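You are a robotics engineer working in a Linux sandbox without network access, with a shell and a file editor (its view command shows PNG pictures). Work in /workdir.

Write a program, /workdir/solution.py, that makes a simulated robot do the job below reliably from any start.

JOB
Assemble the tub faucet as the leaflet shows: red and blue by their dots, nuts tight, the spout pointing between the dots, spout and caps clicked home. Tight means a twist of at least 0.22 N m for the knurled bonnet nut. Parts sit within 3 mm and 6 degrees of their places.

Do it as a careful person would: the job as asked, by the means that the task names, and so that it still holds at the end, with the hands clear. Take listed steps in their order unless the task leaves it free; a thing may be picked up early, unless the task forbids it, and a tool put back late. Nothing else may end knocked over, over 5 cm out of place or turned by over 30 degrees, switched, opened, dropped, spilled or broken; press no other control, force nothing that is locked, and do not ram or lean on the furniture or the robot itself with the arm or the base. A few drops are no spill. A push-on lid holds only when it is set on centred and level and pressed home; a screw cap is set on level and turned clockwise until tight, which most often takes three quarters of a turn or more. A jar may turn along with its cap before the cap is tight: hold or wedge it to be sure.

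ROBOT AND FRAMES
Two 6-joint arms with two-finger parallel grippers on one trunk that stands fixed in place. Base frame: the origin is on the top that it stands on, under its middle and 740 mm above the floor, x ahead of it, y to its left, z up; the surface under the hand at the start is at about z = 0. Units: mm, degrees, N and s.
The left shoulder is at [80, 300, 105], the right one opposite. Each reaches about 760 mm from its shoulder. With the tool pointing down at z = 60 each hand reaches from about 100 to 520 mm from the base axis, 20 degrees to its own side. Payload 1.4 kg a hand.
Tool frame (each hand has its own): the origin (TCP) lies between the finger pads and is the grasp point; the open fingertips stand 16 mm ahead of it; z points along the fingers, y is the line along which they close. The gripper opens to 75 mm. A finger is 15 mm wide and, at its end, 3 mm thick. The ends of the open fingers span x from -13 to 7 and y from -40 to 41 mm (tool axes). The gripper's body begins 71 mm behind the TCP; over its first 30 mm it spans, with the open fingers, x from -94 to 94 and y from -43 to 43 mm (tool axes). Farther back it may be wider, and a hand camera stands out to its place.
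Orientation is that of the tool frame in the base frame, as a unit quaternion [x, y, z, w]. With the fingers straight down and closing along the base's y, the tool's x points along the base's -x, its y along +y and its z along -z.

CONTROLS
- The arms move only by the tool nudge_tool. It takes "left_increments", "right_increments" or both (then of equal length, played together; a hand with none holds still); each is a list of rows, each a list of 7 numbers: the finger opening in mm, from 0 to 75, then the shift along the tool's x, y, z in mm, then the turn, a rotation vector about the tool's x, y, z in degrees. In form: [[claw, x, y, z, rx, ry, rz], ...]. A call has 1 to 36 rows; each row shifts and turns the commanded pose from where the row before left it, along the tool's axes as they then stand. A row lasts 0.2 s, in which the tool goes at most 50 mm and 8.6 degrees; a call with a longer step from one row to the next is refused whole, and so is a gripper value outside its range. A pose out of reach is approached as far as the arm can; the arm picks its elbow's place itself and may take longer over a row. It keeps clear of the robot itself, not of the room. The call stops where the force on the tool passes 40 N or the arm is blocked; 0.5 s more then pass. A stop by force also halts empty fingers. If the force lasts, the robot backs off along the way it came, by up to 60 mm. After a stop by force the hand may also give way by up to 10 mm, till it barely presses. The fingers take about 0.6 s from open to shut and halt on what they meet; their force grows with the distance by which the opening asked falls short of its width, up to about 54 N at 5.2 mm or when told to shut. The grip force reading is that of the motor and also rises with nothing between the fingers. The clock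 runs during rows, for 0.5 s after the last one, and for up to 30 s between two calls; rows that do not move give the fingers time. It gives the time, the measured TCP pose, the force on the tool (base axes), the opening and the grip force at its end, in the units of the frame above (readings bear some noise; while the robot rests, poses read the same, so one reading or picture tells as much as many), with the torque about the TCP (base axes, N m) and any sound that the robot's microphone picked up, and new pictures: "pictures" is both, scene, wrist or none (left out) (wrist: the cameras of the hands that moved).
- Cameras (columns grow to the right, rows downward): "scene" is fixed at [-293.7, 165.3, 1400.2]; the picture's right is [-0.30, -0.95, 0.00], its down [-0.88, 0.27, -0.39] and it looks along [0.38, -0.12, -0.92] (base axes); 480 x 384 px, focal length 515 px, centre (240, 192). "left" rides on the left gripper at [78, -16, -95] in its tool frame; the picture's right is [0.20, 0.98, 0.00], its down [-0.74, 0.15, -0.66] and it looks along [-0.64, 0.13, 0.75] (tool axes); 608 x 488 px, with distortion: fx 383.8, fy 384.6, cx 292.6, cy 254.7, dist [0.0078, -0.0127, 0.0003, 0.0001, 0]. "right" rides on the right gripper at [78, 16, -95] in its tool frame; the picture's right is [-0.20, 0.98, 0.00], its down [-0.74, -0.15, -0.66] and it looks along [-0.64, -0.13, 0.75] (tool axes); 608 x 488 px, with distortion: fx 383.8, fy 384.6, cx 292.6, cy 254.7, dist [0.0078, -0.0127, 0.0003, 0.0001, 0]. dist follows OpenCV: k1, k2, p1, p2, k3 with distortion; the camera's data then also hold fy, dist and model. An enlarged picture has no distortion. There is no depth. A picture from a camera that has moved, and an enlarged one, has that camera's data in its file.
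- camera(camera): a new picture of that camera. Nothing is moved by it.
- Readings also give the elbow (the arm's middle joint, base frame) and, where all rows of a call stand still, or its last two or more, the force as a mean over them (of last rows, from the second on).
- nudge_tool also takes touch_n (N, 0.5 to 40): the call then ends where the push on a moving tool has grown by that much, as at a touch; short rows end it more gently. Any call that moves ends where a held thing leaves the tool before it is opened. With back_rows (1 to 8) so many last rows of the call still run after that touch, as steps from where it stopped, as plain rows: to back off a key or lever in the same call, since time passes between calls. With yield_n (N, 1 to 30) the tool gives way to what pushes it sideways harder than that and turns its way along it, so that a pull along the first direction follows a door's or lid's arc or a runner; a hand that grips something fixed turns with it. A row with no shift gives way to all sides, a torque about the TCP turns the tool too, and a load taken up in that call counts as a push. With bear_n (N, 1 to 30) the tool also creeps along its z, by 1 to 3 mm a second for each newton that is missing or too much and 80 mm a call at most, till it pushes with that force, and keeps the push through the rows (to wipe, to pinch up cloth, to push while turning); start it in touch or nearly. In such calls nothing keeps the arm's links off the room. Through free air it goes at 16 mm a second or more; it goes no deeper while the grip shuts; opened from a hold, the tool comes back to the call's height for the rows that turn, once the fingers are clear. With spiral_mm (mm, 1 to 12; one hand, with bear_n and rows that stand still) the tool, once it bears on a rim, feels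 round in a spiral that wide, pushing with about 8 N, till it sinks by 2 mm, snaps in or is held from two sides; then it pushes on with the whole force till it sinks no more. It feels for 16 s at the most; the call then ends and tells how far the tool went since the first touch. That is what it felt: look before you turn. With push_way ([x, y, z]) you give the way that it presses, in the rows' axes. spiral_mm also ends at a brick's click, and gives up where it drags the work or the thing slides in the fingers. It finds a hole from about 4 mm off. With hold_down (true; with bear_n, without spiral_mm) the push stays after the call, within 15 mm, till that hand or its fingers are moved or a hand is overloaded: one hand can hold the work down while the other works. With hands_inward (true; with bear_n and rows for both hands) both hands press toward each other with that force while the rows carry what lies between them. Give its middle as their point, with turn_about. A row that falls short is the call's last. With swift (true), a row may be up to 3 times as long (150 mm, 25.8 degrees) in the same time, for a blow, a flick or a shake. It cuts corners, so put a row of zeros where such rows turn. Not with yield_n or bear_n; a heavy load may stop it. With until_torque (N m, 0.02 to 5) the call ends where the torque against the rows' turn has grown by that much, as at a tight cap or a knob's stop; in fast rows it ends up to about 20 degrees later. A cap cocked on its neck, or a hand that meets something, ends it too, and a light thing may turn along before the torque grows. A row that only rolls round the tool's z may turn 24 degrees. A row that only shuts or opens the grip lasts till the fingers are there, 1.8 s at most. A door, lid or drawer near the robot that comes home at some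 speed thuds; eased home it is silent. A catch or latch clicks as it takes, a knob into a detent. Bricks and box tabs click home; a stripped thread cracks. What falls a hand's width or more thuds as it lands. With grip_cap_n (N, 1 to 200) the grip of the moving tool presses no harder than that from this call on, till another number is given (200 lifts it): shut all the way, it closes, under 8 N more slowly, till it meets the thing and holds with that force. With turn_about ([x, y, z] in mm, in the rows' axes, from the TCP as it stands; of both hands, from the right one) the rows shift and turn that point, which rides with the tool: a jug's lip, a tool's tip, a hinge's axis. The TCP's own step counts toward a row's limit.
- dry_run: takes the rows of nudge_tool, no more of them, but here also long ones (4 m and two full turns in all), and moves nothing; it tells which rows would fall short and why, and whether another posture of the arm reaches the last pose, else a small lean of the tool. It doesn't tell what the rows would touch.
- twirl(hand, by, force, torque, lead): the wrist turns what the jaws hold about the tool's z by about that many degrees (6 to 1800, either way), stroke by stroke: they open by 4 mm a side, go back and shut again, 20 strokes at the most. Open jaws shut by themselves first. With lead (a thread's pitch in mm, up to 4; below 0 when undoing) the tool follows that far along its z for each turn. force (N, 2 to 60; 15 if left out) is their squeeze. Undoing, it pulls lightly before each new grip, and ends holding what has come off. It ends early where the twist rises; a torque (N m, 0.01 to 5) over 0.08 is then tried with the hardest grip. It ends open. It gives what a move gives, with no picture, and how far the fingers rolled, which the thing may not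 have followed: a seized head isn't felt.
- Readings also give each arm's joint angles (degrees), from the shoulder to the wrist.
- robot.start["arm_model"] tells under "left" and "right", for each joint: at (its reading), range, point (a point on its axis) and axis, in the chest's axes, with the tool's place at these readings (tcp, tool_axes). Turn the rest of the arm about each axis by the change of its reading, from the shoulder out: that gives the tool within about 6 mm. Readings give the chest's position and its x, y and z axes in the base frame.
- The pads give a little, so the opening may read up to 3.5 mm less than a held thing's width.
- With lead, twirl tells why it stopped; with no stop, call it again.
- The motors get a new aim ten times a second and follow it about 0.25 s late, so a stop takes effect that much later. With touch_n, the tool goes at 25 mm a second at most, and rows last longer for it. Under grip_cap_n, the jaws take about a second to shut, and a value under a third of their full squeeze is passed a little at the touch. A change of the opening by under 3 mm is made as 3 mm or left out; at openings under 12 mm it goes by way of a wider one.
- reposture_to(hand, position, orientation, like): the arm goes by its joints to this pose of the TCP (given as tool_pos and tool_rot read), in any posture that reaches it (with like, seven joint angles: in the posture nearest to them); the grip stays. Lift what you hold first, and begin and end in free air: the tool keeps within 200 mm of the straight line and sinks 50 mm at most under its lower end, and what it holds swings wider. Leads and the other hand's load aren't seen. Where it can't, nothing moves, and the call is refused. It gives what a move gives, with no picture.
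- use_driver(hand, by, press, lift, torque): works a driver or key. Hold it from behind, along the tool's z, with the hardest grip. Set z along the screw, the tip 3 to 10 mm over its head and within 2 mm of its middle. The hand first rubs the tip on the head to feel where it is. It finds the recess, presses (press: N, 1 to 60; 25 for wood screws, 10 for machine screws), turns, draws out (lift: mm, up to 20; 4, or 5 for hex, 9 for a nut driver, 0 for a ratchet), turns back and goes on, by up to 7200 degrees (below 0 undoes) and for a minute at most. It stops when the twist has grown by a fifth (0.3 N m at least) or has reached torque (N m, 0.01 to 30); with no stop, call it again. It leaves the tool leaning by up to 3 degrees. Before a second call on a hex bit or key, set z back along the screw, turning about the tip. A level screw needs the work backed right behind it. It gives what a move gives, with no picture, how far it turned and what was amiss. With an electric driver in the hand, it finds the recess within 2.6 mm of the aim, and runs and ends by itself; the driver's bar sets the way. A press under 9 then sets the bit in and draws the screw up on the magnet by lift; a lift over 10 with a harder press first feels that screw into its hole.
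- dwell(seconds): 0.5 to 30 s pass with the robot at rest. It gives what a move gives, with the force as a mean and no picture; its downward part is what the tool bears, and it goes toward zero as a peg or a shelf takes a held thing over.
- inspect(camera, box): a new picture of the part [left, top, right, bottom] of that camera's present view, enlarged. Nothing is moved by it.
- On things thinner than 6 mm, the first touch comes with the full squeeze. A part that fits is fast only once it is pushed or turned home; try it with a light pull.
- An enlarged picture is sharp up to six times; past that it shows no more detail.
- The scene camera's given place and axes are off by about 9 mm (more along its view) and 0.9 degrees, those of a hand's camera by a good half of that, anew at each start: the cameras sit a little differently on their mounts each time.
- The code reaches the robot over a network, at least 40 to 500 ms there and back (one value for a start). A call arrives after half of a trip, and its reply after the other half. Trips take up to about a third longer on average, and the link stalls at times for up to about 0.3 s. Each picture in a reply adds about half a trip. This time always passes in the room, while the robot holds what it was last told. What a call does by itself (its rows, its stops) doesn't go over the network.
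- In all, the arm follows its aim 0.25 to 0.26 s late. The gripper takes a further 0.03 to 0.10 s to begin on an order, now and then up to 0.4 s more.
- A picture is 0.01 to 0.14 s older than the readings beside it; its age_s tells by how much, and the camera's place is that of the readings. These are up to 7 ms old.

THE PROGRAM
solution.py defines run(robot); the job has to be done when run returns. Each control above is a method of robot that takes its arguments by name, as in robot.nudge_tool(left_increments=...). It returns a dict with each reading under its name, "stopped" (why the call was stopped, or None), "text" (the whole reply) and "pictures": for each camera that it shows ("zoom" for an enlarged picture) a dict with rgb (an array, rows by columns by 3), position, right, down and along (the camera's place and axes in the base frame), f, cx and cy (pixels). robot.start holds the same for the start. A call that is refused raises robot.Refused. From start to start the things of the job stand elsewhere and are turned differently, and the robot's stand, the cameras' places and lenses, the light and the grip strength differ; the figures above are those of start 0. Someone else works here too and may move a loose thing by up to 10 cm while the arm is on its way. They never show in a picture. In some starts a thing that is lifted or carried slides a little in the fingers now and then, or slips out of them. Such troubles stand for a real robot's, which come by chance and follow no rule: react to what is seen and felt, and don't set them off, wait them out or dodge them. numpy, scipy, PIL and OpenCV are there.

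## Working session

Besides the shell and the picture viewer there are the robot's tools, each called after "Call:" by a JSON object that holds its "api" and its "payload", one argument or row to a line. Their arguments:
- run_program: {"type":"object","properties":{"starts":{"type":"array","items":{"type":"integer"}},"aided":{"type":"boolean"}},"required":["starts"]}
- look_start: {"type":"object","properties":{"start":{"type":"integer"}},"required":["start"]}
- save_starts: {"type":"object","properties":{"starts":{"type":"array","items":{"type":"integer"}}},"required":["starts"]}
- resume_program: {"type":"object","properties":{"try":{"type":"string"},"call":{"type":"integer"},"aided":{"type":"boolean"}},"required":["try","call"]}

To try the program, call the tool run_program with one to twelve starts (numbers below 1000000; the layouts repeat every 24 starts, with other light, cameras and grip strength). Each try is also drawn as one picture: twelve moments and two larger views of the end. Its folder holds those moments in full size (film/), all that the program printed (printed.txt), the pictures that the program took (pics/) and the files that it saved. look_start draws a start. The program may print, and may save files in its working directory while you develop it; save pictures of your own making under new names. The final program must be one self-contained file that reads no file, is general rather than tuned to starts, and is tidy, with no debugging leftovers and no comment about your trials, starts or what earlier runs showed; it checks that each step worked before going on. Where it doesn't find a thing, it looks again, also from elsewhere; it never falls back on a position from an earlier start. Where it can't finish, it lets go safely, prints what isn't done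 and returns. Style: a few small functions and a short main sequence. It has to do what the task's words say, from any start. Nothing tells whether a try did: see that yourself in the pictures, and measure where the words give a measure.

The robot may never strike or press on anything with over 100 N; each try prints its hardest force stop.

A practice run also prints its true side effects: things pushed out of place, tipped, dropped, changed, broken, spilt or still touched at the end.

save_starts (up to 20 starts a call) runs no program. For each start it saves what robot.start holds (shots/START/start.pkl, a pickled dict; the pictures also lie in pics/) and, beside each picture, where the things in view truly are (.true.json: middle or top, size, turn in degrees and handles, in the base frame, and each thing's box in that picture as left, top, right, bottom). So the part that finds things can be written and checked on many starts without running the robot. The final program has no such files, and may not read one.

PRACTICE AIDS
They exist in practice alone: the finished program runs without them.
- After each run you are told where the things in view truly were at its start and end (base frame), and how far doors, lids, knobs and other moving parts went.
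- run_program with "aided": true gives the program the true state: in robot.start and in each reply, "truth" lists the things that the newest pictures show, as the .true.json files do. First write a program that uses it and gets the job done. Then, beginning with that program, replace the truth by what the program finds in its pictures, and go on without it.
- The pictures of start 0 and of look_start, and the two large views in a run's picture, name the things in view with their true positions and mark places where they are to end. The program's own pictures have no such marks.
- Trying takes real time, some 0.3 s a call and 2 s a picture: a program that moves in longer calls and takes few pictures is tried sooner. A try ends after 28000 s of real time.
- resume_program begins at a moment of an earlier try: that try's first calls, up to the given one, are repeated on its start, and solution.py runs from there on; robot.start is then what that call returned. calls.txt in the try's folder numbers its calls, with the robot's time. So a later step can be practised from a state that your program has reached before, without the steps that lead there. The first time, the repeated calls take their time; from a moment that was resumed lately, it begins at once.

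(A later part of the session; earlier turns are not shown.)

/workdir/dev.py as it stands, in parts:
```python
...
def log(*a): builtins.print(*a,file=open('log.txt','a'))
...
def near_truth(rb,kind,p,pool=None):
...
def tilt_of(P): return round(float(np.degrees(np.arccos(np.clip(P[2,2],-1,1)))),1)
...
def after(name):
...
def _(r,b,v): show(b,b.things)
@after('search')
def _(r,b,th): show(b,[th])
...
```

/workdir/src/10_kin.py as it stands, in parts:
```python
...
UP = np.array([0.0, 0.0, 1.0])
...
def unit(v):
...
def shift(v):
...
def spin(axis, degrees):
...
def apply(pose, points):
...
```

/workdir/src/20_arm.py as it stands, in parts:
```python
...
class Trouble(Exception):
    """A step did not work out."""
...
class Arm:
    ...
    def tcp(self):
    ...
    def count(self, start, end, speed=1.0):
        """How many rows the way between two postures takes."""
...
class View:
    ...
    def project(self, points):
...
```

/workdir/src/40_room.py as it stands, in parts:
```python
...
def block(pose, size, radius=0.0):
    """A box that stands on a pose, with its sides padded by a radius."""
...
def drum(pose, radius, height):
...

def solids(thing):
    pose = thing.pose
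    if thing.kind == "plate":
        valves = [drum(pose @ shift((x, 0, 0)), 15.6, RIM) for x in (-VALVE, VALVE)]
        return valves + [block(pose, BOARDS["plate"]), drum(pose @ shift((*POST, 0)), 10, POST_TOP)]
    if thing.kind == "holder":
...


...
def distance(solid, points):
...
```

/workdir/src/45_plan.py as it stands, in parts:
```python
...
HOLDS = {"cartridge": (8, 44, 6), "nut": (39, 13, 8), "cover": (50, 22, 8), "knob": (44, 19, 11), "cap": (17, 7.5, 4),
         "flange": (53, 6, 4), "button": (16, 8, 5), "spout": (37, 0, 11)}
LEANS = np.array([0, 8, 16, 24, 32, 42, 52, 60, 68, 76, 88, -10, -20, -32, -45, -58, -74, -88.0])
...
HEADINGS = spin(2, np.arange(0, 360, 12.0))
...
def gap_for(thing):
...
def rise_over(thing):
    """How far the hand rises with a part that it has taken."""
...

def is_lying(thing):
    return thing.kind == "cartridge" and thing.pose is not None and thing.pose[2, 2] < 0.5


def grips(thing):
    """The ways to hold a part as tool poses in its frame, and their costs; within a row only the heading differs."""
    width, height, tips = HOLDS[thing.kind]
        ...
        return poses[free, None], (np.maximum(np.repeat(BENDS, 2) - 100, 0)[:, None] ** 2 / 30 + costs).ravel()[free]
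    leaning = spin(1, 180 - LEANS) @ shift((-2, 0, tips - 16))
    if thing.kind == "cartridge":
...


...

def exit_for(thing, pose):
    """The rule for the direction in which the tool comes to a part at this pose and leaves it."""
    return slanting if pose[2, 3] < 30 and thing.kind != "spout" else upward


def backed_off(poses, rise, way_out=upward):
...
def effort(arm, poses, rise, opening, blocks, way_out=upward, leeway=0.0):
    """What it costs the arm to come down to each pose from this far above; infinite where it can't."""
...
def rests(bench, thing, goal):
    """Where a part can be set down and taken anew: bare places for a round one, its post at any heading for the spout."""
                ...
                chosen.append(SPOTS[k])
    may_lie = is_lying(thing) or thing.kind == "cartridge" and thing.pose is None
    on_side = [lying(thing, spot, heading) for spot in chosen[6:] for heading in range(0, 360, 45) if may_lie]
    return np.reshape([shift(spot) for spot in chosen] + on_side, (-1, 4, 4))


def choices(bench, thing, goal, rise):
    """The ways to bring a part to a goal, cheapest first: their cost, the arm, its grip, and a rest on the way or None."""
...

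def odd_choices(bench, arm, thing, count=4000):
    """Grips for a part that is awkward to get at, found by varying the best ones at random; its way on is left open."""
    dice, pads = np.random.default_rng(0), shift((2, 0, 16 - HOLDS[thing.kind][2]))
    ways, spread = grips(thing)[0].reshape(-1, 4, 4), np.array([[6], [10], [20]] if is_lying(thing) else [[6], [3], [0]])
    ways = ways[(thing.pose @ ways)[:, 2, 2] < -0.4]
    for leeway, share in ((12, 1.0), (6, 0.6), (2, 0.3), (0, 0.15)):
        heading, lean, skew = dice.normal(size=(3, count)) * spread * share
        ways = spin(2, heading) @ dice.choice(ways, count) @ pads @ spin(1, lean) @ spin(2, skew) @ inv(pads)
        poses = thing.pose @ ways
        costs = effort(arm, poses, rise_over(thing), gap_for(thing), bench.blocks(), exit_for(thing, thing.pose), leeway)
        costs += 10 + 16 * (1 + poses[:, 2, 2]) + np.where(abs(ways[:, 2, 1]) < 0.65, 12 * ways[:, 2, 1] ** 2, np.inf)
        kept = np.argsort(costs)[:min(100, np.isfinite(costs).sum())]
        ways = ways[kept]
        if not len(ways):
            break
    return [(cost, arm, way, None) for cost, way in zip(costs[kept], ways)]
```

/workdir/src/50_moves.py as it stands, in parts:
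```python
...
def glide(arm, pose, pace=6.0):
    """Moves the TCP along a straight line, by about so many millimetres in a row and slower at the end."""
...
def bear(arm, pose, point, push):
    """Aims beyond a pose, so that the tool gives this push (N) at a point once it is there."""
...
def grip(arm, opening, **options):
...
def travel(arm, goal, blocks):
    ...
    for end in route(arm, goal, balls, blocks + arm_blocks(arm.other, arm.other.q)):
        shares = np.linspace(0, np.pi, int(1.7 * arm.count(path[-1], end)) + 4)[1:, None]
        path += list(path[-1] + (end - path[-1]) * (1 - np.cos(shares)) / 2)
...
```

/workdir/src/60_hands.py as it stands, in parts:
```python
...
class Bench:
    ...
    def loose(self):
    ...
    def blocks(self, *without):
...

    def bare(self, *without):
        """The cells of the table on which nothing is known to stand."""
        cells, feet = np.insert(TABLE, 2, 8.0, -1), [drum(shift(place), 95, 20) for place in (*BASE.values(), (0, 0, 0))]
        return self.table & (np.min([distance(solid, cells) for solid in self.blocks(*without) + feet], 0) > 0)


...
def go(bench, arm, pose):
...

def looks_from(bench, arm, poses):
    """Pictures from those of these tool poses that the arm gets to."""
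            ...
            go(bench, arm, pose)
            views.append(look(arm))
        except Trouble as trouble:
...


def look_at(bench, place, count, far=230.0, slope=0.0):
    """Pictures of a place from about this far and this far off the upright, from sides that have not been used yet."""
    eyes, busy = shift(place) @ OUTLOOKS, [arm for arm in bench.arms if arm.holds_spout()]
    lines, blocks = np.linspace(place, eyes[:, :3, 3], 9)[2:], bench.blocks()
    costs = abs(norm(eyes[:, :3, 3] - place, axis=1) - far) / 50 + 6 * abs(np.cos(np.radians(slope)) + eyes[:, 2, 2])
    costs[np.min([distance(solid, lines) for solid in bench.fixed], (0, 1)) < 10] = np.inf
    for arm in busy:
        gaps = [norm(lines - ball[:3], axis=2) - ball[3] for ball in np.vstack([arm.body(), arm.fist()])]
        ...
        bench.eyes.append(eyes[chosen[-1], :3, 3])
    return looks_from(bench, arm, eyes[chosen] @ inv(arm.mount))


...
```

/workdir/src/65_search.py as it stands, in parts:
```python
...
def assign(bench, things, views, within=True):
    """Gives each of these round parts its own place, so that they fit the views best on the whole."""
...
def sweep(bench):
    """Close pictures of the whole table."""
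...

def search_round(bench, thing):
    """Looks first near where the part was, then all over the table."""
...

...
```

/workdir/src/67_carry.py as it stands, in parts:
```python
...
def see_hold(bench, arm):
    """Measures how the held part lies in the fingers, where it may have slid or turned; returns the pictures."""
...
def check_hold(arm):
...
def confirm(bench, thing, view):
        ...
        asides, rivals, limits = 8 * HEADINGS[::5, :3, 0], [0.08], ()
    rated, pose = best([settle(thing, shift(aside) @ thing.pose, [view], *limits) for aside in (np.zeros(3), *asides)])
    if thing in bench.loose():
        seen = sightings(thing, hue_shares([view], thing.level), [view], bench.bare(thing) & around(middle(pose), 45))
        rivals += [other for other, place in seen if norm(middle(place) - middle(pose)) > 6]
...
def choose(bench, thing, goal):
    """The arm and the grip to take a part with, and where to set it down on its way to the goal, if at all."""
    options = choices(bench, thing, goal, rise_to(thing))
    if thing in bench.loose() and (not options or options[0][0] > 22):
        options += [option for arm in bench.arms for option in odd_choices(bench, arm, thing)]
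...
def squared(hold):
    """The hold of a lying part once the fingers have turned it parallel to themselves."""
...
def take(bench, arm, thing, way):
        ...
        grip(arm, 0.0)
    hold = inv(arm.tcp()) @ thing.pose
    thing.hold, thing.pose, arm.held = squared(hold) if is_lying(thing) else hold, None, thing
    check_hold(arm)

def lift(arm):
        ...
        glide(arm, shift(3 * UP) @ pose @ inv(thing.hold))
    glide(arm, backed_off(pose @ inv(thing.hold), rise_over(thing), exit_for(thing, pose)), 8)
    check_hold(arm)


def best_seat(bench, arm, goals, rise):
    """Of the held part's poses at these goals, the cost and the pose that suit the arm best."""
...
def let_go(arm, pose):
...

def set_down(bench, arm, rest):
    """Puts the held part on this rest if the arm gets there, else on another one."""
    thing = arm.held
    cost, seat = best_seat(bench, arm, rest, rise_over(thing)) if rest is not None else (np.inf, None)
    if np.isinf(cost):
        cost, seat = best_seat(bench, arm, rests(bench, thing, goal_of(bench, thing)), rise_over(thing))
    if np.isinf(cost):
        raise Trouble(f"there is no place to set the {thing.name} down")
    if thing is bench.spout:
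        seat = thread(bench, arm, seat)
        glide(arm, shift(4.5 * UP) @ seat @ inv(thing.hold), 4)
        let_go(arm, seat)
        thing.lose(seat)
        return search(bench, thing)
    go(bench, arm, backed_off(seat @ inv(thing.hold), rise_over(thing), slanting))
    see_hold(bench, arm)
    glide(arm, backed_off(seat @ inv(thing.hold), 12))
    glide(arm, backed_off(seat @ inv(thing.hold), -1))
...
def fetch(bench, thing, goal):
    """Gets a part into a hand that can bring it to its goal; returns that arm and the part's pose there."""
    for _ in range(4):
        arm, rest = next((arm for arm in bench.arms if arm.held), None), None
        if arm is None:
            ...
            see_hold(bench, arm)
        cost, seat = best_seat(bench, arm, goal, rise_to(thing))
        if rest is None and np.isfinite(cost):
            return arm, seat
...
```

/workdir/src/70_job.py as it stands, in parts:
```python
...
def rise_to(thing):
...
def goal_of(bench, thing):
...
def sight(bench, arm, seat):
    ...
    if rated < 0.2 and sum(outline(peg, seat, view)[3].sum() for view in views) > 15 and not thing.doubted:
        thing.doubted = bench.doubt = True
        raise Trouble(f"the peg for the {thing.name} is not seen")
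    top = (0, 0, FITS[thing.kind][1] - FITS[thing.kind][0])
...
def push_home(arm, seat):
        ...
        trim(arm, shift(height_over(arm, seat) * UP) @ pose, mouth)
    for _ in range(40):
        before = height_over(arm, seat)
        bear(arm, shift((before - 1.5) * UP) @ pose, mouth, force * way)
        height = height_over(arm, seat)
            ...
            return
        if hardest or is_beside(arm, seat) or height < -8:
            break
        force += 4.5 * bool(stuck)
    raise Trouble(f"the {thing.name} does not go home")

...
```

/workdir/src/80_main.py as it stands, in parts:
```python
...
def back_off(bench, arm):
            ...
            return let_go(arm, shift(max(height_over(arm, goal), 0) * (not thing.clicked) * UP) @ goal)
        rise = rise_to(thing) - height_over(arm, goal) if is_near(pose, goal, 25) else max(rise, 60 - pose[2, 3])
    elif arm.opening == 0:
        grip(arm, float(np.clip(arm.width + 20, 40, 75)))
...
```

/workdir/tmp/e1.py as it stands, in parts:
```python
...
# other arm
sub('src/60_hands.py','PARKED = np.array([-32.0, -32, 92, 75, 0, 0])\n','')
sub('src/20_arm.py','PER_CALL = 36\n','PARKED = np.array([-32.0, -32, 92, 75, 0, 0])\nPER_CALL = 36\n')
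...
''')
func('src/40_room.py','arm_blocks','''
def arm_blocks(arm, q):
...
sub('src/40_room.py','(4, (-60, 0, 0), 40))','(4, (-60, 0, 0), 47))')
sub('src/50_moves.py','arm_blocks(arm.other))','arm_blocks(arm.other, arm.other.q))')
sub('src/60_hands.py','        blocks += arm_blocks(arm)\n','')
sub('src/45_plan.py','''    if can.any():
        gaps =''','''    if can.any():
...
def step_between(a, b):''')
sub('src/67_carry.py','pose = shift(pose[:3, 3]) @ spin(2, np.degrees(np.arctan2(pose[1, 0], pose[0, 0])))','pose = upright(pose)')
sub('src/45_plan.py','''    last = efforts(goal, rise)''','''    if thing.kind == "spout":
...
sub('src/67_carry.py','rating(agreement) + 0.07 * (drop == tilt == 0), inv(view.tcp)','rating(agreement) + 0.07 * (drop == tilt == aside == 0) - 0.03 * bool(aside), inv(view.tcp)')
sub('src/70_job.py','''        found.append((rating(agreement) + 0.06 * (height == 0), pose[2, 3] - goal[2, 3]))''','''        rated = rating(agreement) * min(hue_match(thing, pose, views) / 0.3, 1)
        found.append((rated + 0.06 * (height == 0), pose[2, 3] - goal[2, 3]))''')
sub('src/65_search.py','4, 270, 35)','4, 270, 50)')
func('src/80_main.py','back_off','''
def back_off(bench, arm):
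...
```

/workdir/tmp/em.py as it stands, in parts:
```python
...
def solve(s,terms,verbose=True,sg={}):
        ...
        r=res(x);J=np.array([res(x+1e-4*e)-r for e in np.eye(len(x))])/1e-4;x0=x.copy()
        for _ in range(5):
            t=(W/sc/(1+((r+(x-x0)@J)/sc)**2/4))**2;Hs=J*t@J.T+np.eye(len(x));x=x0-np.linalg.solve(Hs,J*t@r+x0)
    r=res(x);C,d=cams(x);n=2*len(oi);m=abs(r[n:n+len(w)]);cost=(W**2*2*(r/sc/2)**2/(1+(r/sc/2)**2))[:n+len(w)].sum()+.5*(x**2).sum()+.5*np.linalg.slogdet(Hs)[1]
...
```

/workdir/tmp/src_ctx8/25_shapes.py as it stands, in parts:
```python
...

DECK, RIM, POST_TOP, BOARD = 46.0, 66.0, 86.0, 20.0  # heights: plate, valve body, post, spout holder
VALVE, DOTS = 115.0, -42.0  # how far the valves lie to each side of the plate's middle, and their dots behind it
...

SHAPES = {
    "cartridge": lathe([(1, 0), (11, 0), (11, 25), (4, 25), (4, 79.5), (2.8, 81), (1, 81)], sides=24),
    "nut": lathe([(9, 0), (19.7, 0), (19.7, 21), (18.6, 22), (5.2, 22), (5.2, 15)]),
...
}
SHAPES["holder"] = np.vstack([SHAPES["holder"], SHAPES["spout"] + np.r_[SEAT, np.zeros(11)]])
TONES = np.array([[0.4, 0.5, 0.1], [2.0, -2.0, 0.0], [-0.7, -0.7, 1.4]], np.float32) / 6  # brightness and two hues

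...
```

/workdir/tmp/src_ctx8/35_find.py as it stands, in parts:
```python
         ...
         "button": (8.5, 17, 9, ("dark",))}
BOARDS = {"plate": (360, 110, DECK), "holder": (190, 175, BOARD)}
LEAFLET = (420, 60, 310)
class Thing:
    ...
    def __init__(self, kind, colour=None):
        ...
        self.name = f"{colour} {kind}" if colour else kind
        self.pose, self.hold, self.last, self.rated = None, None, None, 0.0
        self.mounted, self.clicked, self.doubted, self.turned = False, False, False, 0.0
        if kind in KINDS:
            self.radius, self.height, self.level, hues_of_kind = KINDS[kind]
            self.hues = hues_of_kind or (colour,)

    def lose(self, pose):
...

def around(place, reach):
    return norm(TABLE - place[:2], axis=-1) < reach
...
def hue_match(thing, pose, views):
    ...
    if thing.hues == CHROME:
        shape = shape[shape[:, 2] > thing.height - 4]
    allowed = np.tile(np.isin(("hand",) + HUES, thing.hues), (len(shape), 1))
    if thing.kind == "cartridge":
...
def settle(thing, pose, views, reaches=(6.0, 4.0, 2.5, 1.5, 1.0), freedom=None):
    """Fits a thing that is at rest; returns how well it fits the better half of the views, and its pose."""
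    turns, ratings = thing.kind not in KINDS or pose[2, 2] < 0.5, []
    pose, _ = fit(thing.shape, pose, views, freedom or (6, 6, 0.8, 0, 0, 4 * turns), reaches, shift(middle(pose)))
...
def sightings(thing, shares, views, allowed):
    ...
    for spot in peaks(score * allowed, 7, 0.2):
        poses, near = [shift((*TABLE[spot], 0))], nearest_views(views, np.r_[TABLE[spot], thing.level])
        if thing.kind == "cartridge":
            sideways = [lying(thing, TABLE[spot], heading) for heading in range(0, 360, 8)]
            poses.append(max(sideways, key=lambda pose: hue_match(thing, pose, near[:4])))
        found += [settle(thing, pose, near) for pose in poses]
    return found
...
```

View /workdir/tmp/a.png

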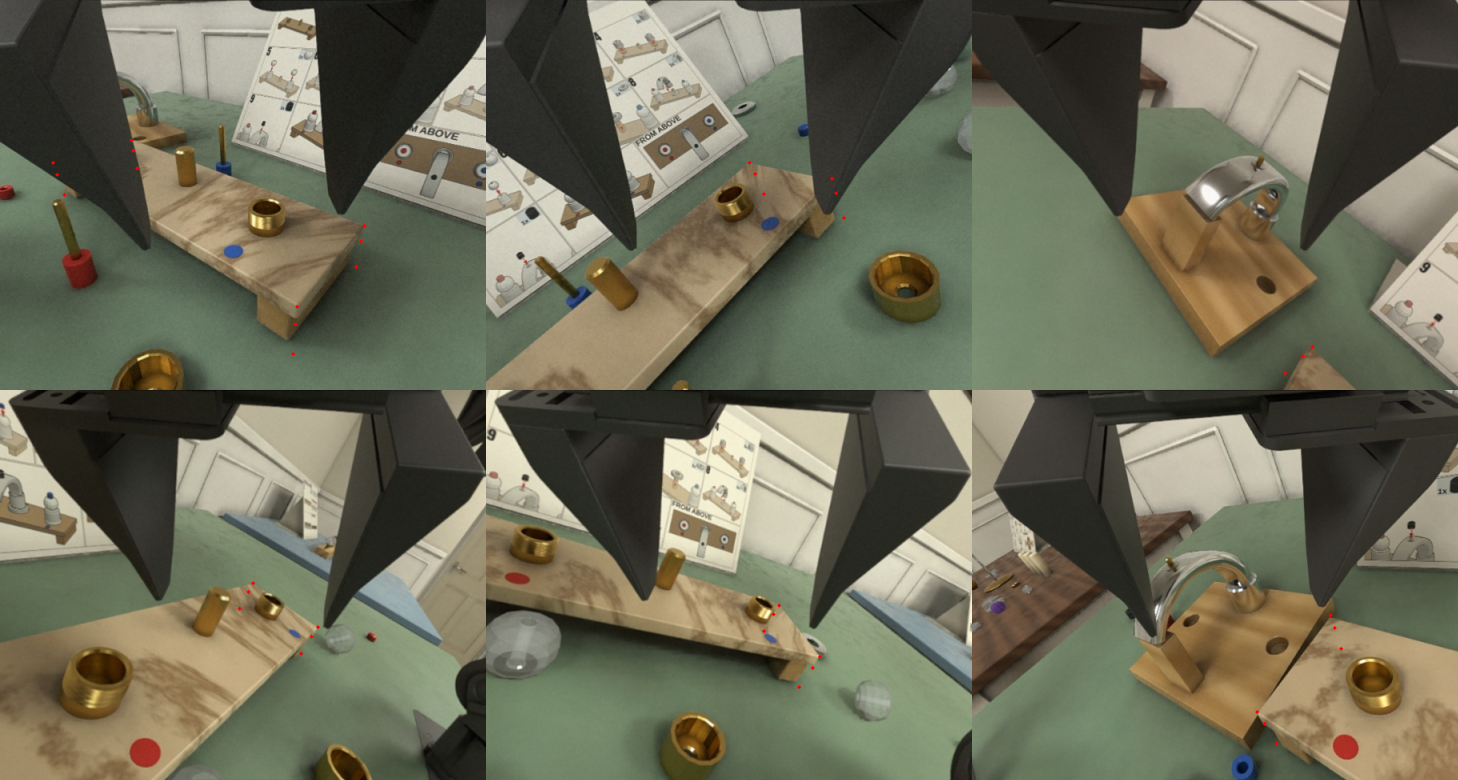

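```bash
cd /workdir && cp -r src tmp/src_ctx8b && cat > tmp/e2.py <<'E'
import sys;sys.path.insert(0,'/workdir/tmp');from ed import *
# shapes
sub('src/25_shapes.py','''SHAPES = {
''','''def rim(radius, z, sides=(-1, -1)):
    """A level circle that shows from below or, with sides of both signs, from everywhere."""
    turns, normals = spin(2, np.arange(0, 360, 10.0)), np.outer(sides, UP).ravel()
    return np.c_[radius * turns[:, :3, 0] + z * UP, np.radians(10) * radius * turns[:, :3, 1], np.tile([*normals, 1, 1], (36, 1))]


SHAPES = {
''')
sub('src/25_shapes.py','''SHAPES["holder"] = np.vstack([SHAPES["holder"], SHAPES["spout"] + np.r_[SEAT, np.zeros(11)]])
''','''DETAILS = {"nut": [rim(16.5, 0)], "cover": [rim(22, 0)], "cap": [rim(4.3, 0.8), rim(5.2, 0)], "button": [rim(3.3, 0.8)],
           "holder": [SHAPES["spout"] + np.r_[SEAT, np.zeros(11)]]}
SHAPES = {kind: np.vstack([shape, *DETAILS.get(kind, [])]) for kind, shape in SHAPES.items()}
IN_KNOB = [rim(13.3, 0, (1, -1)), rim(10, 36, (1, -1))] + 2 * [lathe([(4.6, -1), (4.6, 0), (4.6, 36), (4.6, 37)])]
''')
sub('src/25_shapes.py','DECK, RIM, POST_TOP, BOARD = 46.0, 66.0, 86.0, 20.0  # heights: plate, valve body, post, spout holder','FEET, DECK, RIM, POST_TOP, BOARD = 29.0, 46.0, 66.0, 86.0, 20.0  # heights: the plate\'s feet, its top, valve body, post, spout holder')
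# find
sub('src/35_find.py','BOARDS = {','''TILTS = {"knob": (0, 45, 70, 90, 114, 146, 180), "flange": (0,)}  # at which a part can rest, if not at every quarter turn
BOARDS = {''')
sub('src/35_find.py','''        self.mounted, self.clicked, self.doubted, self.turned = False, False, False, 0.0
''','''        self.mounted = self.clicked = self.doubted = self.suspect = self.covered = False
''')
sub('src/35_find.py','self.last, self.rated = None, None, None, 0.0','self.last, self.rated, self.turned = None, None, None, 0.0, 0.0')
sub('src/35_find.py','''            self.hues = hues_of_kind or (colour,)
''','''            self.hues, self.centre = hues_of_kind or (colour,), (12.5 if kind == "cartridge" else self.height / 2) * UP
''')
sub('src/35_find.py','''        shape = shape[shape[:, 2] > thing.height - 4]
''','''        heights = apply(pose, shape[:, :3])[:, 2]
        shape = shape[heights > heights.max() - 4]
''')
func('src/35_find.py','lying','''
def resting(thing, place, heading, tilt):
    """The pose of a part that rests with its centre over a place, its top tilted toward a heading."""
    tipped = spin(1, tilt) @ shift(-thing.centre)
    return shift(place - underside(thing, tipped) * UP) @ spin(2, heading) @ tipped


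def underside(thing, pose):
    return apply(pose, thing.shape[:, :3])[:, 2].min()
''')
sub('src/35_find.py','thing.kind not in KINDS or pose[2, 2] < 0.5, []','thing.kind not in KINDS or is_tipped(pose), []')
sub('src/35_find.py','def around(place, reach):','''def is_tipped(pose):
    return pose[2, 2] < 0.9


def around(place, reach):''')
sub('src/35_find.py','''        poses, near = [shift((*TABLE[spot], 0))], nearest_views(views, np.r_[TABLE[spot], thing.level])
        if thing.kind == "cartridge":
            sideways = [lying(thing, TABLE[spot], heading) for heading in range(0, 360, 8)]
            poses.append(max(sideways, key=lambda pose: hue_match(thing, pose, near[:4])))
''','''        place = np.r_[TABLE[spot], 0]
        poses, near = [shift(place)], nearest_views(views, place + thing.level * UP)
        if thing.kind == "cartridge":
            poses.append(max(resting(thing, place, np.arange(0, 360, 8), 90), key=lambda pose: hue_match(thing, pose, near[:4])))
        elif thing.last is not None:
            poses += [resting(thing, place, 0, 180), *resting(thing, place, np.arange(0, 180, 30), 90)]
''')
# room
sub('src/40_room.py','''        return valves + [block(pose, BOARDS["plate"]), drum(pose @ shift((*POST, 0)), 10, POST_TOP)]''','''        feet = [block(pose @ shift((x, 0, 0)), (44, 110, FEET)) for x in (-158, 158)]
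        return valves + feet + [deck(pose), drum(pose @ shift((*POST, FEET)), 10, POST_TOP - FEET)]''')
sub('src/40_room.py','drum(pose @ shift((x, 0, 0)), 15.6, RIM)','drum(pose @ shift((x, 0, FEET)), 15.6, RIM - FEET)')
sub('src/40_room.py','def solids(thing):','''def deck(pose):
    return block(pose @ shift(FEET * UP), BOARDS["plate"] - FEET * UP)


def solids(thing):''')
# plan
func('src/45_plan.py','is_lying','')
sub('src/45_plan.py','''def exit_for(thing, pose):
    """The rule for the direction in which the tool comes to a part at this pose and leaves it."""
    return slanting if pose[2, 3] < 30 and thing.kind != "spout" else upward
''','''def sideways(poses):
    return 0.25 * UP - unit(poses[..., :3, 2] * [1, 1, 0] + 1e-6 * UP)


def exit_for(thing, pose):
    """The rule for the direction in which the tool comes to a part at this pose and leaves it."""
    if thing.kind == "spout" or underside(thing, pose) > 30:
        return upward
    return sideways if thing.covered else slanting
''')
sub('src/45_plan.py','''    may_lie = is_lying(thing) or thing.kind == "cartridge" and thing.pose is None
    on_side = [lying(thing, spot, heading) for spot in chosen[6:] for heading in range(0, 360, 45) if may_lie]
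    return np.reshape([shift(spot) for spot in chosen] + on_side, (-1, 4, 4))
''','''    return shift(np.reshape(chosen, (-1, 3)))


def tilted_rests(bench, thing, spots):
    """Poses and costs for a held part that can't be stood upright: so that it falls onto its foot, or on its side for a better grip."""
    headings, (x, y) = np.arange(0, 360, 15.0), inv(thing.hold)[:2, 1]
    places = apply(resting(thing, spots[:, None], headings, 90), [HOLDS[thing.kind][1] * UP])
    next_grips = shift(places) @ spin(2, headings)[:, None] @ spin(1, 212) @ spin(2, [0, 180]) @ inv(pads_for(thing))
    onward = np.min([effort(arm, next_grips, rise_over(thing), gap_for(thing), bench.blocks(), slanting) for arm in bench.arms], (0, 3))
    costs = {tilt: np.full(onward.shape, tilt ** 2 / 60) for tilt in (8, 16, 24, 32)}
    costs.update({tilt: 20 + np.minimum(onward, 15) + (tilt - 90) ** 2 / 60 for tilt in (82, 90, 98, 106, 114)})
    poses = np.array([resting(thing, spots[:, None], headings, tilt) for tilt in costs]).reshape(-1, 1, 4, 4)
    return (poses @ spin(2, np.degrees(np.arctan2(x, y)) + np.array([0, 180]))).reshape(-1, 4, 4), np.repeat(list(costs.values()), 2)
''')
sub('src/45_plan.py','''def grips(thing):
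''','''def pads_for(thing):
    """The place between the fingers at which a part is held."""
    return shift((2, 0, 16 - HOLDS[thing.kind][2]))


def grips(thing):
''')
sub('src/45_plan.py','leaning = spin(1, 180 - LEANS) @ shift((-2, 0, tips - 16))','leaning = spin(1, 180 - LEANS) @ inv(pads_for(thing))')
func('src/45_plan.py','odd_choices','''
def odd_choices(bench, arm, thing, count=4000):
    """Grips for a part that has tipped over or is awkward to get at, found by varying the best ones at random."""
    dice, pads, height = np.random.default_rng(0), pads_for(thing), HOLDS[thing.kind][1]
    ways, spread = grips(thing)[0].reshape(-1, 4, 4), np.array([[6], [3], [0]])
    if is_tipped(thing.pose):
        places = HEADINGS @ shift(np.outer((0.75, 1), height * UP))[:, None]
        ways = (places[:, :, None] @ spin(1, np.arange(0, 360, 10)) @ inv(pads)).reshape(-1, 4, 4)
        spread = np.array([[6], [10], [20 * (thing.kind == "cartridge")]])
    ways = ways[(thing.pose @ ways)[:, 2, 2] < -0.4]
    for leeway, share in ((12, 1.0), (6, 0.6), (2, 0.3), (0, 0.15)):
        heading, lean, skew = dice.normal(size=(3, count)) * spread * share
        ways = spin(2, heading) @ dice.choice(ways, count) @ pads @ spin(1, lean) @ spin(2, skew) @ inv(pads)
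        poses, off_axis = thing.pose @ ways, np.degrees(np.arccos(np.clip(-ways[:, 2, 2], -1, 1)))
        costs = effort(arm, poses, rise_over(thing), gap_for(thing), bench.blocks(), exit_for(thing, thing.pose), leeway)
        costs += 10 + 16 * (1 + poses[:, 2, 2]) + np.maximum(off_axis - 50, 0) / 2
        costs += np.where(abs(ways[:, 2, 1]) < 0.65, 12 * ways[:, 2, 1] ** 2, np.inf)
        kept = np.argsort(costs)[:min(100, np.isfinite(costs).sum())]
        ways = ways[kept]
        if not len(ways):
            break
    return [(cost, arm, way, None) for cost, way in zip(costs[kept], ways)]
''')
sub('src/45_plan.py','np.outer((0.75, 1), height * UP)','np.outer((0.75, 1, 1.3, 1.65)[:4 if thing.kind == "cartridge" else 2], height * UP)')
sub('src/50_moves.py','int(1.7 * arm.count(path[-1], end)) + 4)','int((2.4 if arm.held else 1.7) * arm.count(path[-1], end)) + 4)')
# hands
sub('src/60_hands.py','''        return self.table & (np.min([distance(solid, cells) for solid in self.blocks(*without) + feet], 0) > 0)
''','''        plate = [] if self.plate in without or under_deck else [block(self.plate.pose, BOARDS["plate"])]
        return self.table & (np.min([distance(solid, cells) for solid in self.blocks(*without) + feet + plate], 0) > 0)
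''')
sub('src/60_hands.py','def bare(self, *without):','def bare(self, *without, under_deck=False):')
func('src/60_hands.py','look','''
def look(arm, focus=None):
    """A picture of the hand's camera; with a focus, an enlarged one of that place."""
    view = arm.view(arm.robot.camera(camera=arm.hand)["pictures"][arm.hand])
    if focus is not None:
        size = np.array(view.room.shape[::-1])
        corner = np.clip(view.project(focus) - size / 6, 0, size - size // 3).astype(int)
        view = arm.view(arm.robot.inspect(camera=arm.hand, box=np.r_[corner, corner + size // 3].tolist())["pictures"]["zoom"])
    view.hues = hues(view)
    return view
''')
sub('src/60_hands.py','def looks_from(bench, arm, poses):','def looks_from(bench, arm, poses, focus=None):')
sub('src/60_hands.py','views.append(look(arm))','views.append(look(arm, focus))')
sub('src/60_hands.py','far=230.0, slope=0.0):','far=230.0, slope=0.0, enlarged=False):')
sub('src/60_hands.py','np.linspace(place, eyes[:, :3, 3], 9)[2:], bench.blocks()','np.linspace(place, eyes[:, :3, 3], 25)[1:], bench.blocks()')
sub('src/60_hands.py','''    costs[np.min([distance(solid, lines) for solid in bench.fixed], (0, 1)) < 10] = np.inf
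''','''    costs += np.maximum(12 - distance(deck(bench.plate.pose), lines).min(0), 0) / 2 * (place[2] < FEET)
    lines = lines[5::3]
    costs[np.min([distance(solid, lines) for solid in bench.fixed], (0, 1)) < 10] = np.inf
''')
sub('src/60_hands.py','return looks_from(bench, arm, eyes[chosen] @ inv(arm.mount))','return looks_from(bench, arm, eyes[chosen] @ inv(arm.mount), place if enlarged else None)')
# search
func('src/65_search.py','search_round','''
def past_deck(bench, views):
    """Leaves out of these pictures what the plate's deck hides."""
    corners = apply(bench.plate.pose, list(itertools.product((-182, 182), (-57, 57), (FEET, DECK))))
    for view in views:
        cv2.fillConvexPoly(view.hues, cv2.convexHull(view.project(corners).round().astype(np.int32)), 0)
        view.room = view.hues > 0
    return views


def on_boards(bench, thing, views):
    """How well a part fits at the free places of the plate and the holder near where it was."""
    places = np.vstack([apply(board.pose, np.mgrid[-x / 2:x / 2:9, -y / 2:y / 2:9, top:top + 1].reshape(3, -1).T)
                        for board in (bench.plate, bench.holder) for x, y, top in [BOARDS[board.kind]]])
    free = np.min([distance(solid, places + 8 * UP) for solid in bench.blocks(thing)], 0) > 7
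    near = norm(places - middle(thing.last) * [1, 1, 0], axis=1) < 220
    return [settle(thing, shift(place), nearest_views(views, place, 4), (6, 4, 2.5, 1.5)) for place in places[free & near]]


def leads(bench, thing):
    """Yields lists of places where a lost part may be: near where it was, on the boards, under the deck, anywhere."""
    views = []
    if thing.last is not None:
        for reach in (130, 260):
            views += look_at(bench, middle(thing.last) * [1, 1, 0], 3, 180 + reach)
            yield sightings(thing, hue_shares(views, thing.level), views, bench.bare(thing) & around(middle(thing.last), reach))
        yield on_boards(bench, thing, views)
        for place in apply(bench.plate.pose, list(itertools.product((-90, 90), (-55, 55), [5]))):
            low = past_deck(bench, look_at(bench, place, 3, 290, 45))
            yield sightings(thing, hue_shares(low, thing.level), low, bench.bare(thing, under_deck=True) & around(place, 120))
    assign(bench, bench.loose(), views + sweep(bench))
    yield [(thing.rated, thing.pose)]


def examine(bench, thing, lead):
    """Tells from enlarged pictures whether the part is at a place, and which way up it lies there."""
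    place, level = apply(lead, thing.centre), underside(thing, lead)
    shape, thing.pose = np.vstack([thing.shape] + IN_KNOB * (thing.kind == "knob")), lead
    del bench.eyes[1:]
    views = look_at(bench, place, 4, 230, 45, enlarged=True)
    views = past_deck(bench, views) if level < 10 else views

    def matched(guess):
        pose, agreement = fit(shape, guess, views, (4, 4, 0.8, 0, 0, 6), (6, 4, 2.5, 1.5), shift(place))
        for k, view in enumerate(views):
            agreement[k] = fit(shape, pose, [view], (2, 2, 3, 0, 0, 0), (3, 2, 1.2, 0.8), view.pose)[1]
        return rating(agreement) * np.sqrt(agreement[:, 1].sum()), rating(agreement), pose

    for turns, aside in ((np.arange(0, 360, 72), 5), (np.arange(0, 360, 20), 1.5)):
        feet = np.r_[place[:2], level] + aside * spin(2, turns)[:, :3, 0]
        guesses = np.vstack([resting(thing, feet, turns, tilt) for tilt in TILTS.get(thing.kind, (0, 90, 180))])
        _, thing.rated, seen = best([matched(guess) for guess in guesses])
        place = apply(seen, thing.centre)
    thing.pose = seen if thing.rated > (0.14 if thing.kind == "knob" else 0.22) else None


def search_round(bench, thing):
    tried = []
    for found in leads(bench, thing):
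        fresh = [lead for lead in found if lead[0] > 0.1 and not any(is_near(lead[1], other, 15) for other in tried)]
        if fresh:
            thing.rated, lead = best(fresh)
            tried.append(lead)
            if thing.kind != "cartridge":
                examine(bench, thing, lead)
            elif thing.rated > 0.15:
                thing.pose = lead
        if thing.pose is not None:
            place = apply(thing.pose, thing.centre)
            thing.covered = place[2] < FEET and distance(deck(bench.plate.pose), np.r_[place[:2], FEET]) < thing.radius
            return
''')
# carry
sub('src/67_carry.py','''    rated, pose = best([settle(thing, shift(aside)''','''    if thing.covered:
        past_deck(bench, [view])
    rated, pose = best([settle(thing, shift(aside)''')
sub('src/67_carry.py','''    if thing in bench.loose():
        seen =''','''    if thing in bench.loose() and not is_tipped(pose):
        seen =''')
sub('src/67_carry.py','    options = choices(bench, thing, goal, rise_to(thing))\n    if thing in','    options = [] if is_tipped(thing.pose) else choices(bench, thing, goal, rise_to(thing))\n    if thing in')
sub('src/67_carry.py','''    hold = inv(arm.tcp()) @ thing.pose
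    thing.hold, thing.pose, arm.held = squared(hold) if is_lying(thing) else hold, None, thing
''','''    hold, thing.suspect = inv(arm.tcp()) @ thing.pose, is_tipped(thing.pose) and thing.kind != "cartridge"
    thing.hold, thing.pose, arm.held = squared(hold) if is_tipped(thing.pose) else hold, None, thing
''')
sub('src/67_carry.py','''exit_for(thing, pose)), 8)
    check_hold(arm)''','''exit_for(thing, pose)), 8)
    thing.covered = False
    check_hold(arm)''')
func('src/67_carry.py','best_seat','''
def turned(thing, poses):
    """These poses of a part, and all that are as good."""
    return (np.reshape(poses, (-1, 1, 4, 4)) @ (HEADINGS[:1] if thing.kind == "spout" else HEADINGS)).reshape(-1, 4, 4)


def best_seat(bench, arm, rise, seats, costs=0.0):
    """Of these poses of the held part, the one that suits the arm best; None if it gets to none."""
    thing = arm.held
    if len(seats):
        costs = costs + effort(arm, seats @ inv(thing.hold), rise, gap_for(thing), bench.blocks(), exit_for(thing, seats[0]), 4.0)
    return seats[costs.argmin()] if len(seats) and np.isfinite(costs).any() else None


def rest_for(bench, arm, rest):
    """The held part's pose on this rest if the arm gets there, else on another one."""
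    thing, rise = arm.held, rise_over(arm.held)
    others = rests(bench, thing, goal_of(bench, thing))
    for poses in (others,) if rest is None else (rest, others):
        seat = best_seat(bench, arm, rise, turned(thing, poses))
        if seat is not None:
            return seat
    seat = None if thing is bench.spout else best_seat(bench, arm, rise, *tilted_rests(bench, thing, others[:, :3, 3]))
    if seat is None:
        raise Trouble(f"there is no place to set the {thing.name} down")
    return seat
''')
func('src/67_carry.py','set_down','''
def set_down(bench, arm, rest):
    """Sets the held part down; unless it is sure to stay as it is put, it has to be looked for again."""
    thing, seat = arm.held, rest_for(bench, arm, rest)
    if thing is bench.spout:
        seat = thread(bench, arm, seat)
        glide(arm, shift(4.5 * UP) @ seat @ inv(thing.hold), 4)
    else:
        go(bench, arm, backed_off(seat @ inv(thing.hold), rise_over(thing), slanting))
        see_hold(bench, arm)
        glide(arm, backed_off(seat @ inv(thing.hold), 12))
        glide(arm, backed_off(seat @ inv(thing.hold), -1))
        seat = shift((middle(arm.tcp() @ thing.hold) - middle(seat)) * [1, 1, 0]) @ seat
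    let_go(arm, seat)
    if thing is bench.spout or thing.suspect or seat[2, 2] < 0.995:
        thing.lose(seat)
''')
sub('src/67_carry.py','''        cost, seat = best_seat(bench, arm, goal, rise_to(thing))
        if rest is None and np.isfinite(cost):''','''        seat = best_seat(bench, arm, rise_to(thing), turned(thing, goal))
        if rest is None and seat is not None and not thing.suspect:''')
sub('src/67_carry.py','    for _ in range(4):\n        arm, rest','    for _ in range(5):\n        arm, rest')
sub('src/80_main.py','''        rise = rise_to(thing) - height_over(arm, goal) if is_near(pose, goal, 25) else max(rise, 60 - pose[2, 3])
''','''        rise = rise_to(thing) - height_over(arm, goal) if is_near(pose, goal, 25) else max(rise, 60 - underside(thing, pose))
''')
sub('src/70_job.py','''    bench.doubt = True
    raise Trouble(f"the {thing.name} does not go onto its peg")''','''    bench.doubt, thing.suspect = True, thing is not bench.spout
    raise Trouble(f"the {thing.name} does not go onto its peg")''')
sub('src/70_job.py','''    raise Trouble(f"the {thing.name} does not go home")''','''    thing.suspect = thing.kind != "spout"
    raise Trouble(f"the {thing.name} does not go home")''')
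sub('src/70_job.py','''    for _ in range(40):
        before = height_over(arm, seat)
        bear(arm, shift((before - 1.5) * UP) @ pose, mouth, force * way)''','''    for count in range(40):
        before, wiggle = height_over(arm, seat), 4.0 * (force > 30) * spin(2, 135 * count)[:3, 0]
        bear(arm, shift((before - 1.5) * UP) @ pose, mouth, force * way + wiggle)''')
sub('src/70_job.py','if hardest or is_beside(arm, seat) or height < -8:','if hardest or is_beside(arm, seat) or height < -5 - 0.3 * arm.force:')
sub('dev.py',"@after('search')","""@after('examine')
def _(r,b,th,lead):
    c=apply(lead,th.centre);log('  examine',round(th.rated,2),None if th.pose is None else (apply(th.pose,th.centre),tilt_of(th.pose)),'truth',near_truth(b.robot,th.kind,c))
@after('rest_for')
def _(r,b,a,rest): log('  rest',r[:3,3],'tilt',tilt_of(r),'tool',180-tilt_of(r@inv(a.held.hold)))
@after('search')""")
E
python3 tmp/e2.py && python3 build.py dev.py && grep -n "is_lying\|lying(" src/*.py; for x in "39 put_on_red_knob" "45 put_on_red_knob" "42 put_on_red_knob" "80 put_on_blue_cover"; do set -- $x; W=150 tmp/l.sh 030 $1 "STEP $2" "SAVED" "looked at\|bear" | head -14; done
```

```text
2193 lines
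STEP put_on_red_knob
 plan red knob right lean 24.0 at [432.3 -183.4 -0.4] relay None
 [496] settle 0.44 moved [-0.2 0.5 1.3] 0.0 err [1.2 1.1 0.9] yaw 0.0 151.0
 [501] inhand 0.44 [412.6 -191.5 68.3] tilt 1.2 tcp in part 23.3 w 43.7 err [1.6 0.5 1.3] true tilt 0
 [504] inhand 0.52 [426.8 -25. 161.8] tilt 9.5 tcp in part 23.2 w 43.7 err [1.8 1. 0.8] true tilt 3
## trouble: a place is out of the right arm's reach
 [509] inhand 0.58 [427.4 -25.6 160.5] tilt 8.0 tcp in part 23.3 w 43.7 err [2.4 0.4 0.5] true tilt 4
 [511] inhand 0.40 [336.6 -300.7 67.8] tilt 9.3 tcp in part 23.4 w 43.7 err [1.6 0.3 0.8] true tilt 12
 left knob [349.4 -299.8 18.] -24.0 truth ([349.0, -301.0, 18.0], [0.0, 36.0], 0, 127.0)
 plan red knob right lean 24.0 at [349.4 -299.8 0.] relay None
 [520] settle 0.40 moved [0.5 -0.1 0.6] 0.0 err [0.9 1.2 0.6] yaw -24.0 127.0
 [525] inhand 0.41 [330.1 -304.1 69.2] tilt 0.6 tcp in part 23.7 w 43.5 err [1.1 0.9 1.2] true tilt 0
 [528] inhand 0.55 [423.3 -29.2 161.7] tilt 0.2 tcp in part 23.6 w 43.5 err [1.3 -0.2 1.7] true tilt 1
 sight [419.2 -21.3 86.7] moved [1.8 1.6] aside [5.8 -6.4] rated [0.63, 0.64, 0.29, 0.64, 0.16]
STEP put_on_red_knob
 plan red knob left lean 24.0 at [212.2 -201.2 -0.4] relay None
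 [514] settle 0.38 moved [1.1 0.6 0.3] 0.0 err [0.3 0.4 -0.1] yaw 0.0 125.0
## trouble: the fingers do not get round the red knob
 plan red knob left lean 24.0 at [213.3 -200.6 -0.1] relay None
 [528] settle 0.34 moved [2.5 0. 0.7] 0.0 err [2.8 0.5 0.6] yaw 0.0 125.0
 [536] inhand 0.43 [208.6 -180.1 66.7] tilt 1.9 tcp in part 26.7 w 42.7 err [1.6 0.9 1.7] true tilt 1
 [539] inhand 0.40 [234.8 10.3 163.7] tilt 0.3 tcp in part 26.7 w 42.7 err [1.8 0.3 1.7] true tilt 4
 sight [226. 9. 86.9] moved [0.2 -0.3] aside [9.1 1.1] rated [0.6, 0.09, 0.08, 0.34, 0.52]
 [549] enter True depth 3.5 [225.2 9. 126.4] miss [-0.8 0.1 39.5] F [1.6, -2.2, 7.3] 0.07 w 42.7
 left knob [225.8 9.3 104.9] 53.5 truth ([224.0, 9.0, 105.0], [87.0, 124.0], 1, 141.0)
 on_peg 1 [0.43, 0.87]
STEP put_on_red_knob
 plan red knob right lean -20.0 at [256.6 -333.9 -0.8] relay None
 [498] settle 0.37 moved [1.1 2.7 -0.5] 0.0 err [-0.3 -0.2 -1.3] yaw 0.0 102.0
 [503] inhand 0.46 [272.9 -343.3 64.9] tilt 0.9 tcp in part 21.7 w 42.9 err [-0.1 -0.3 -1.1] true tilt 0
 [506] inhand 0.55 [332.2 -21.4 165.1] tilt 0.2 tcp in part 21.6 w 42.9 err [1.2 -0.4 0.1] true tilt 1
 sight [334.6 10.8 87.4] moved [-0.1 -0.3] aside [-2.5 -32.4] rated [0.6, 0.08, 0.31, 0.26, 0.22]
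 [518] enter True depth 4.8 [335.5 9.9 125.7] miss [0.9 -0.9 38.2] F [1.7, 2.3, 7.0] 0.06 w 42.9
 left knob [334.7 11.1 105.4] -90.7 truth ([334.0, 11.0, 105.0], [87.0, 124.0], 1, 70.0)
 on_peg 1 [0.39, 3.62]
## trouble: the red knob is not seen on its seat
 on_peg 3 [0.37, 1.43]
STEP put_on_blue_cover
 plan blue cover left lean 16.0 at [391.3 126. -0.4] relay None
 [508] settle 0.40 moved [-0.3 -0.9 0.1] 0.0 err [1. -0.9 -0.8] yaw 0.0 3.0
 [513] inhand 0.57 [374.3 125.4 68.4] tilt 0.5 tcp in part 29.4 w 49.9 err [1.3 -3.6 -0.6] true tilt 1
 [516] inhand 0.49 [398.4 396.3 165.6] tilt 1.0 tcp in part 29.1 w 49.9 err [1.4 -2.7 -0.4] true tilt 1
 sight [385. 393.5 46.1] moved [2.3 -1.4] aside [15.4 1.2] rated [0.4, 0.44, 0.11, 0.27, 0.37]
 [527] enter True depth 5.3 [382.7 392.3 87.6] miss [-2.3 -1.2 41.5] F [-0.5, 1.0, 0.2] -0.04 w 49.9
 left cover [382.7 394.9 66.6] 38.0 truth ([381.0, 394.0, 67.0], [46.0, 87.0], 0, 40.0)
 on_peg 1 [0.17, -0.07]
## trouble: the blue cover is not seen on its seat
 on_peg 3 [0.37, -0.94]
```

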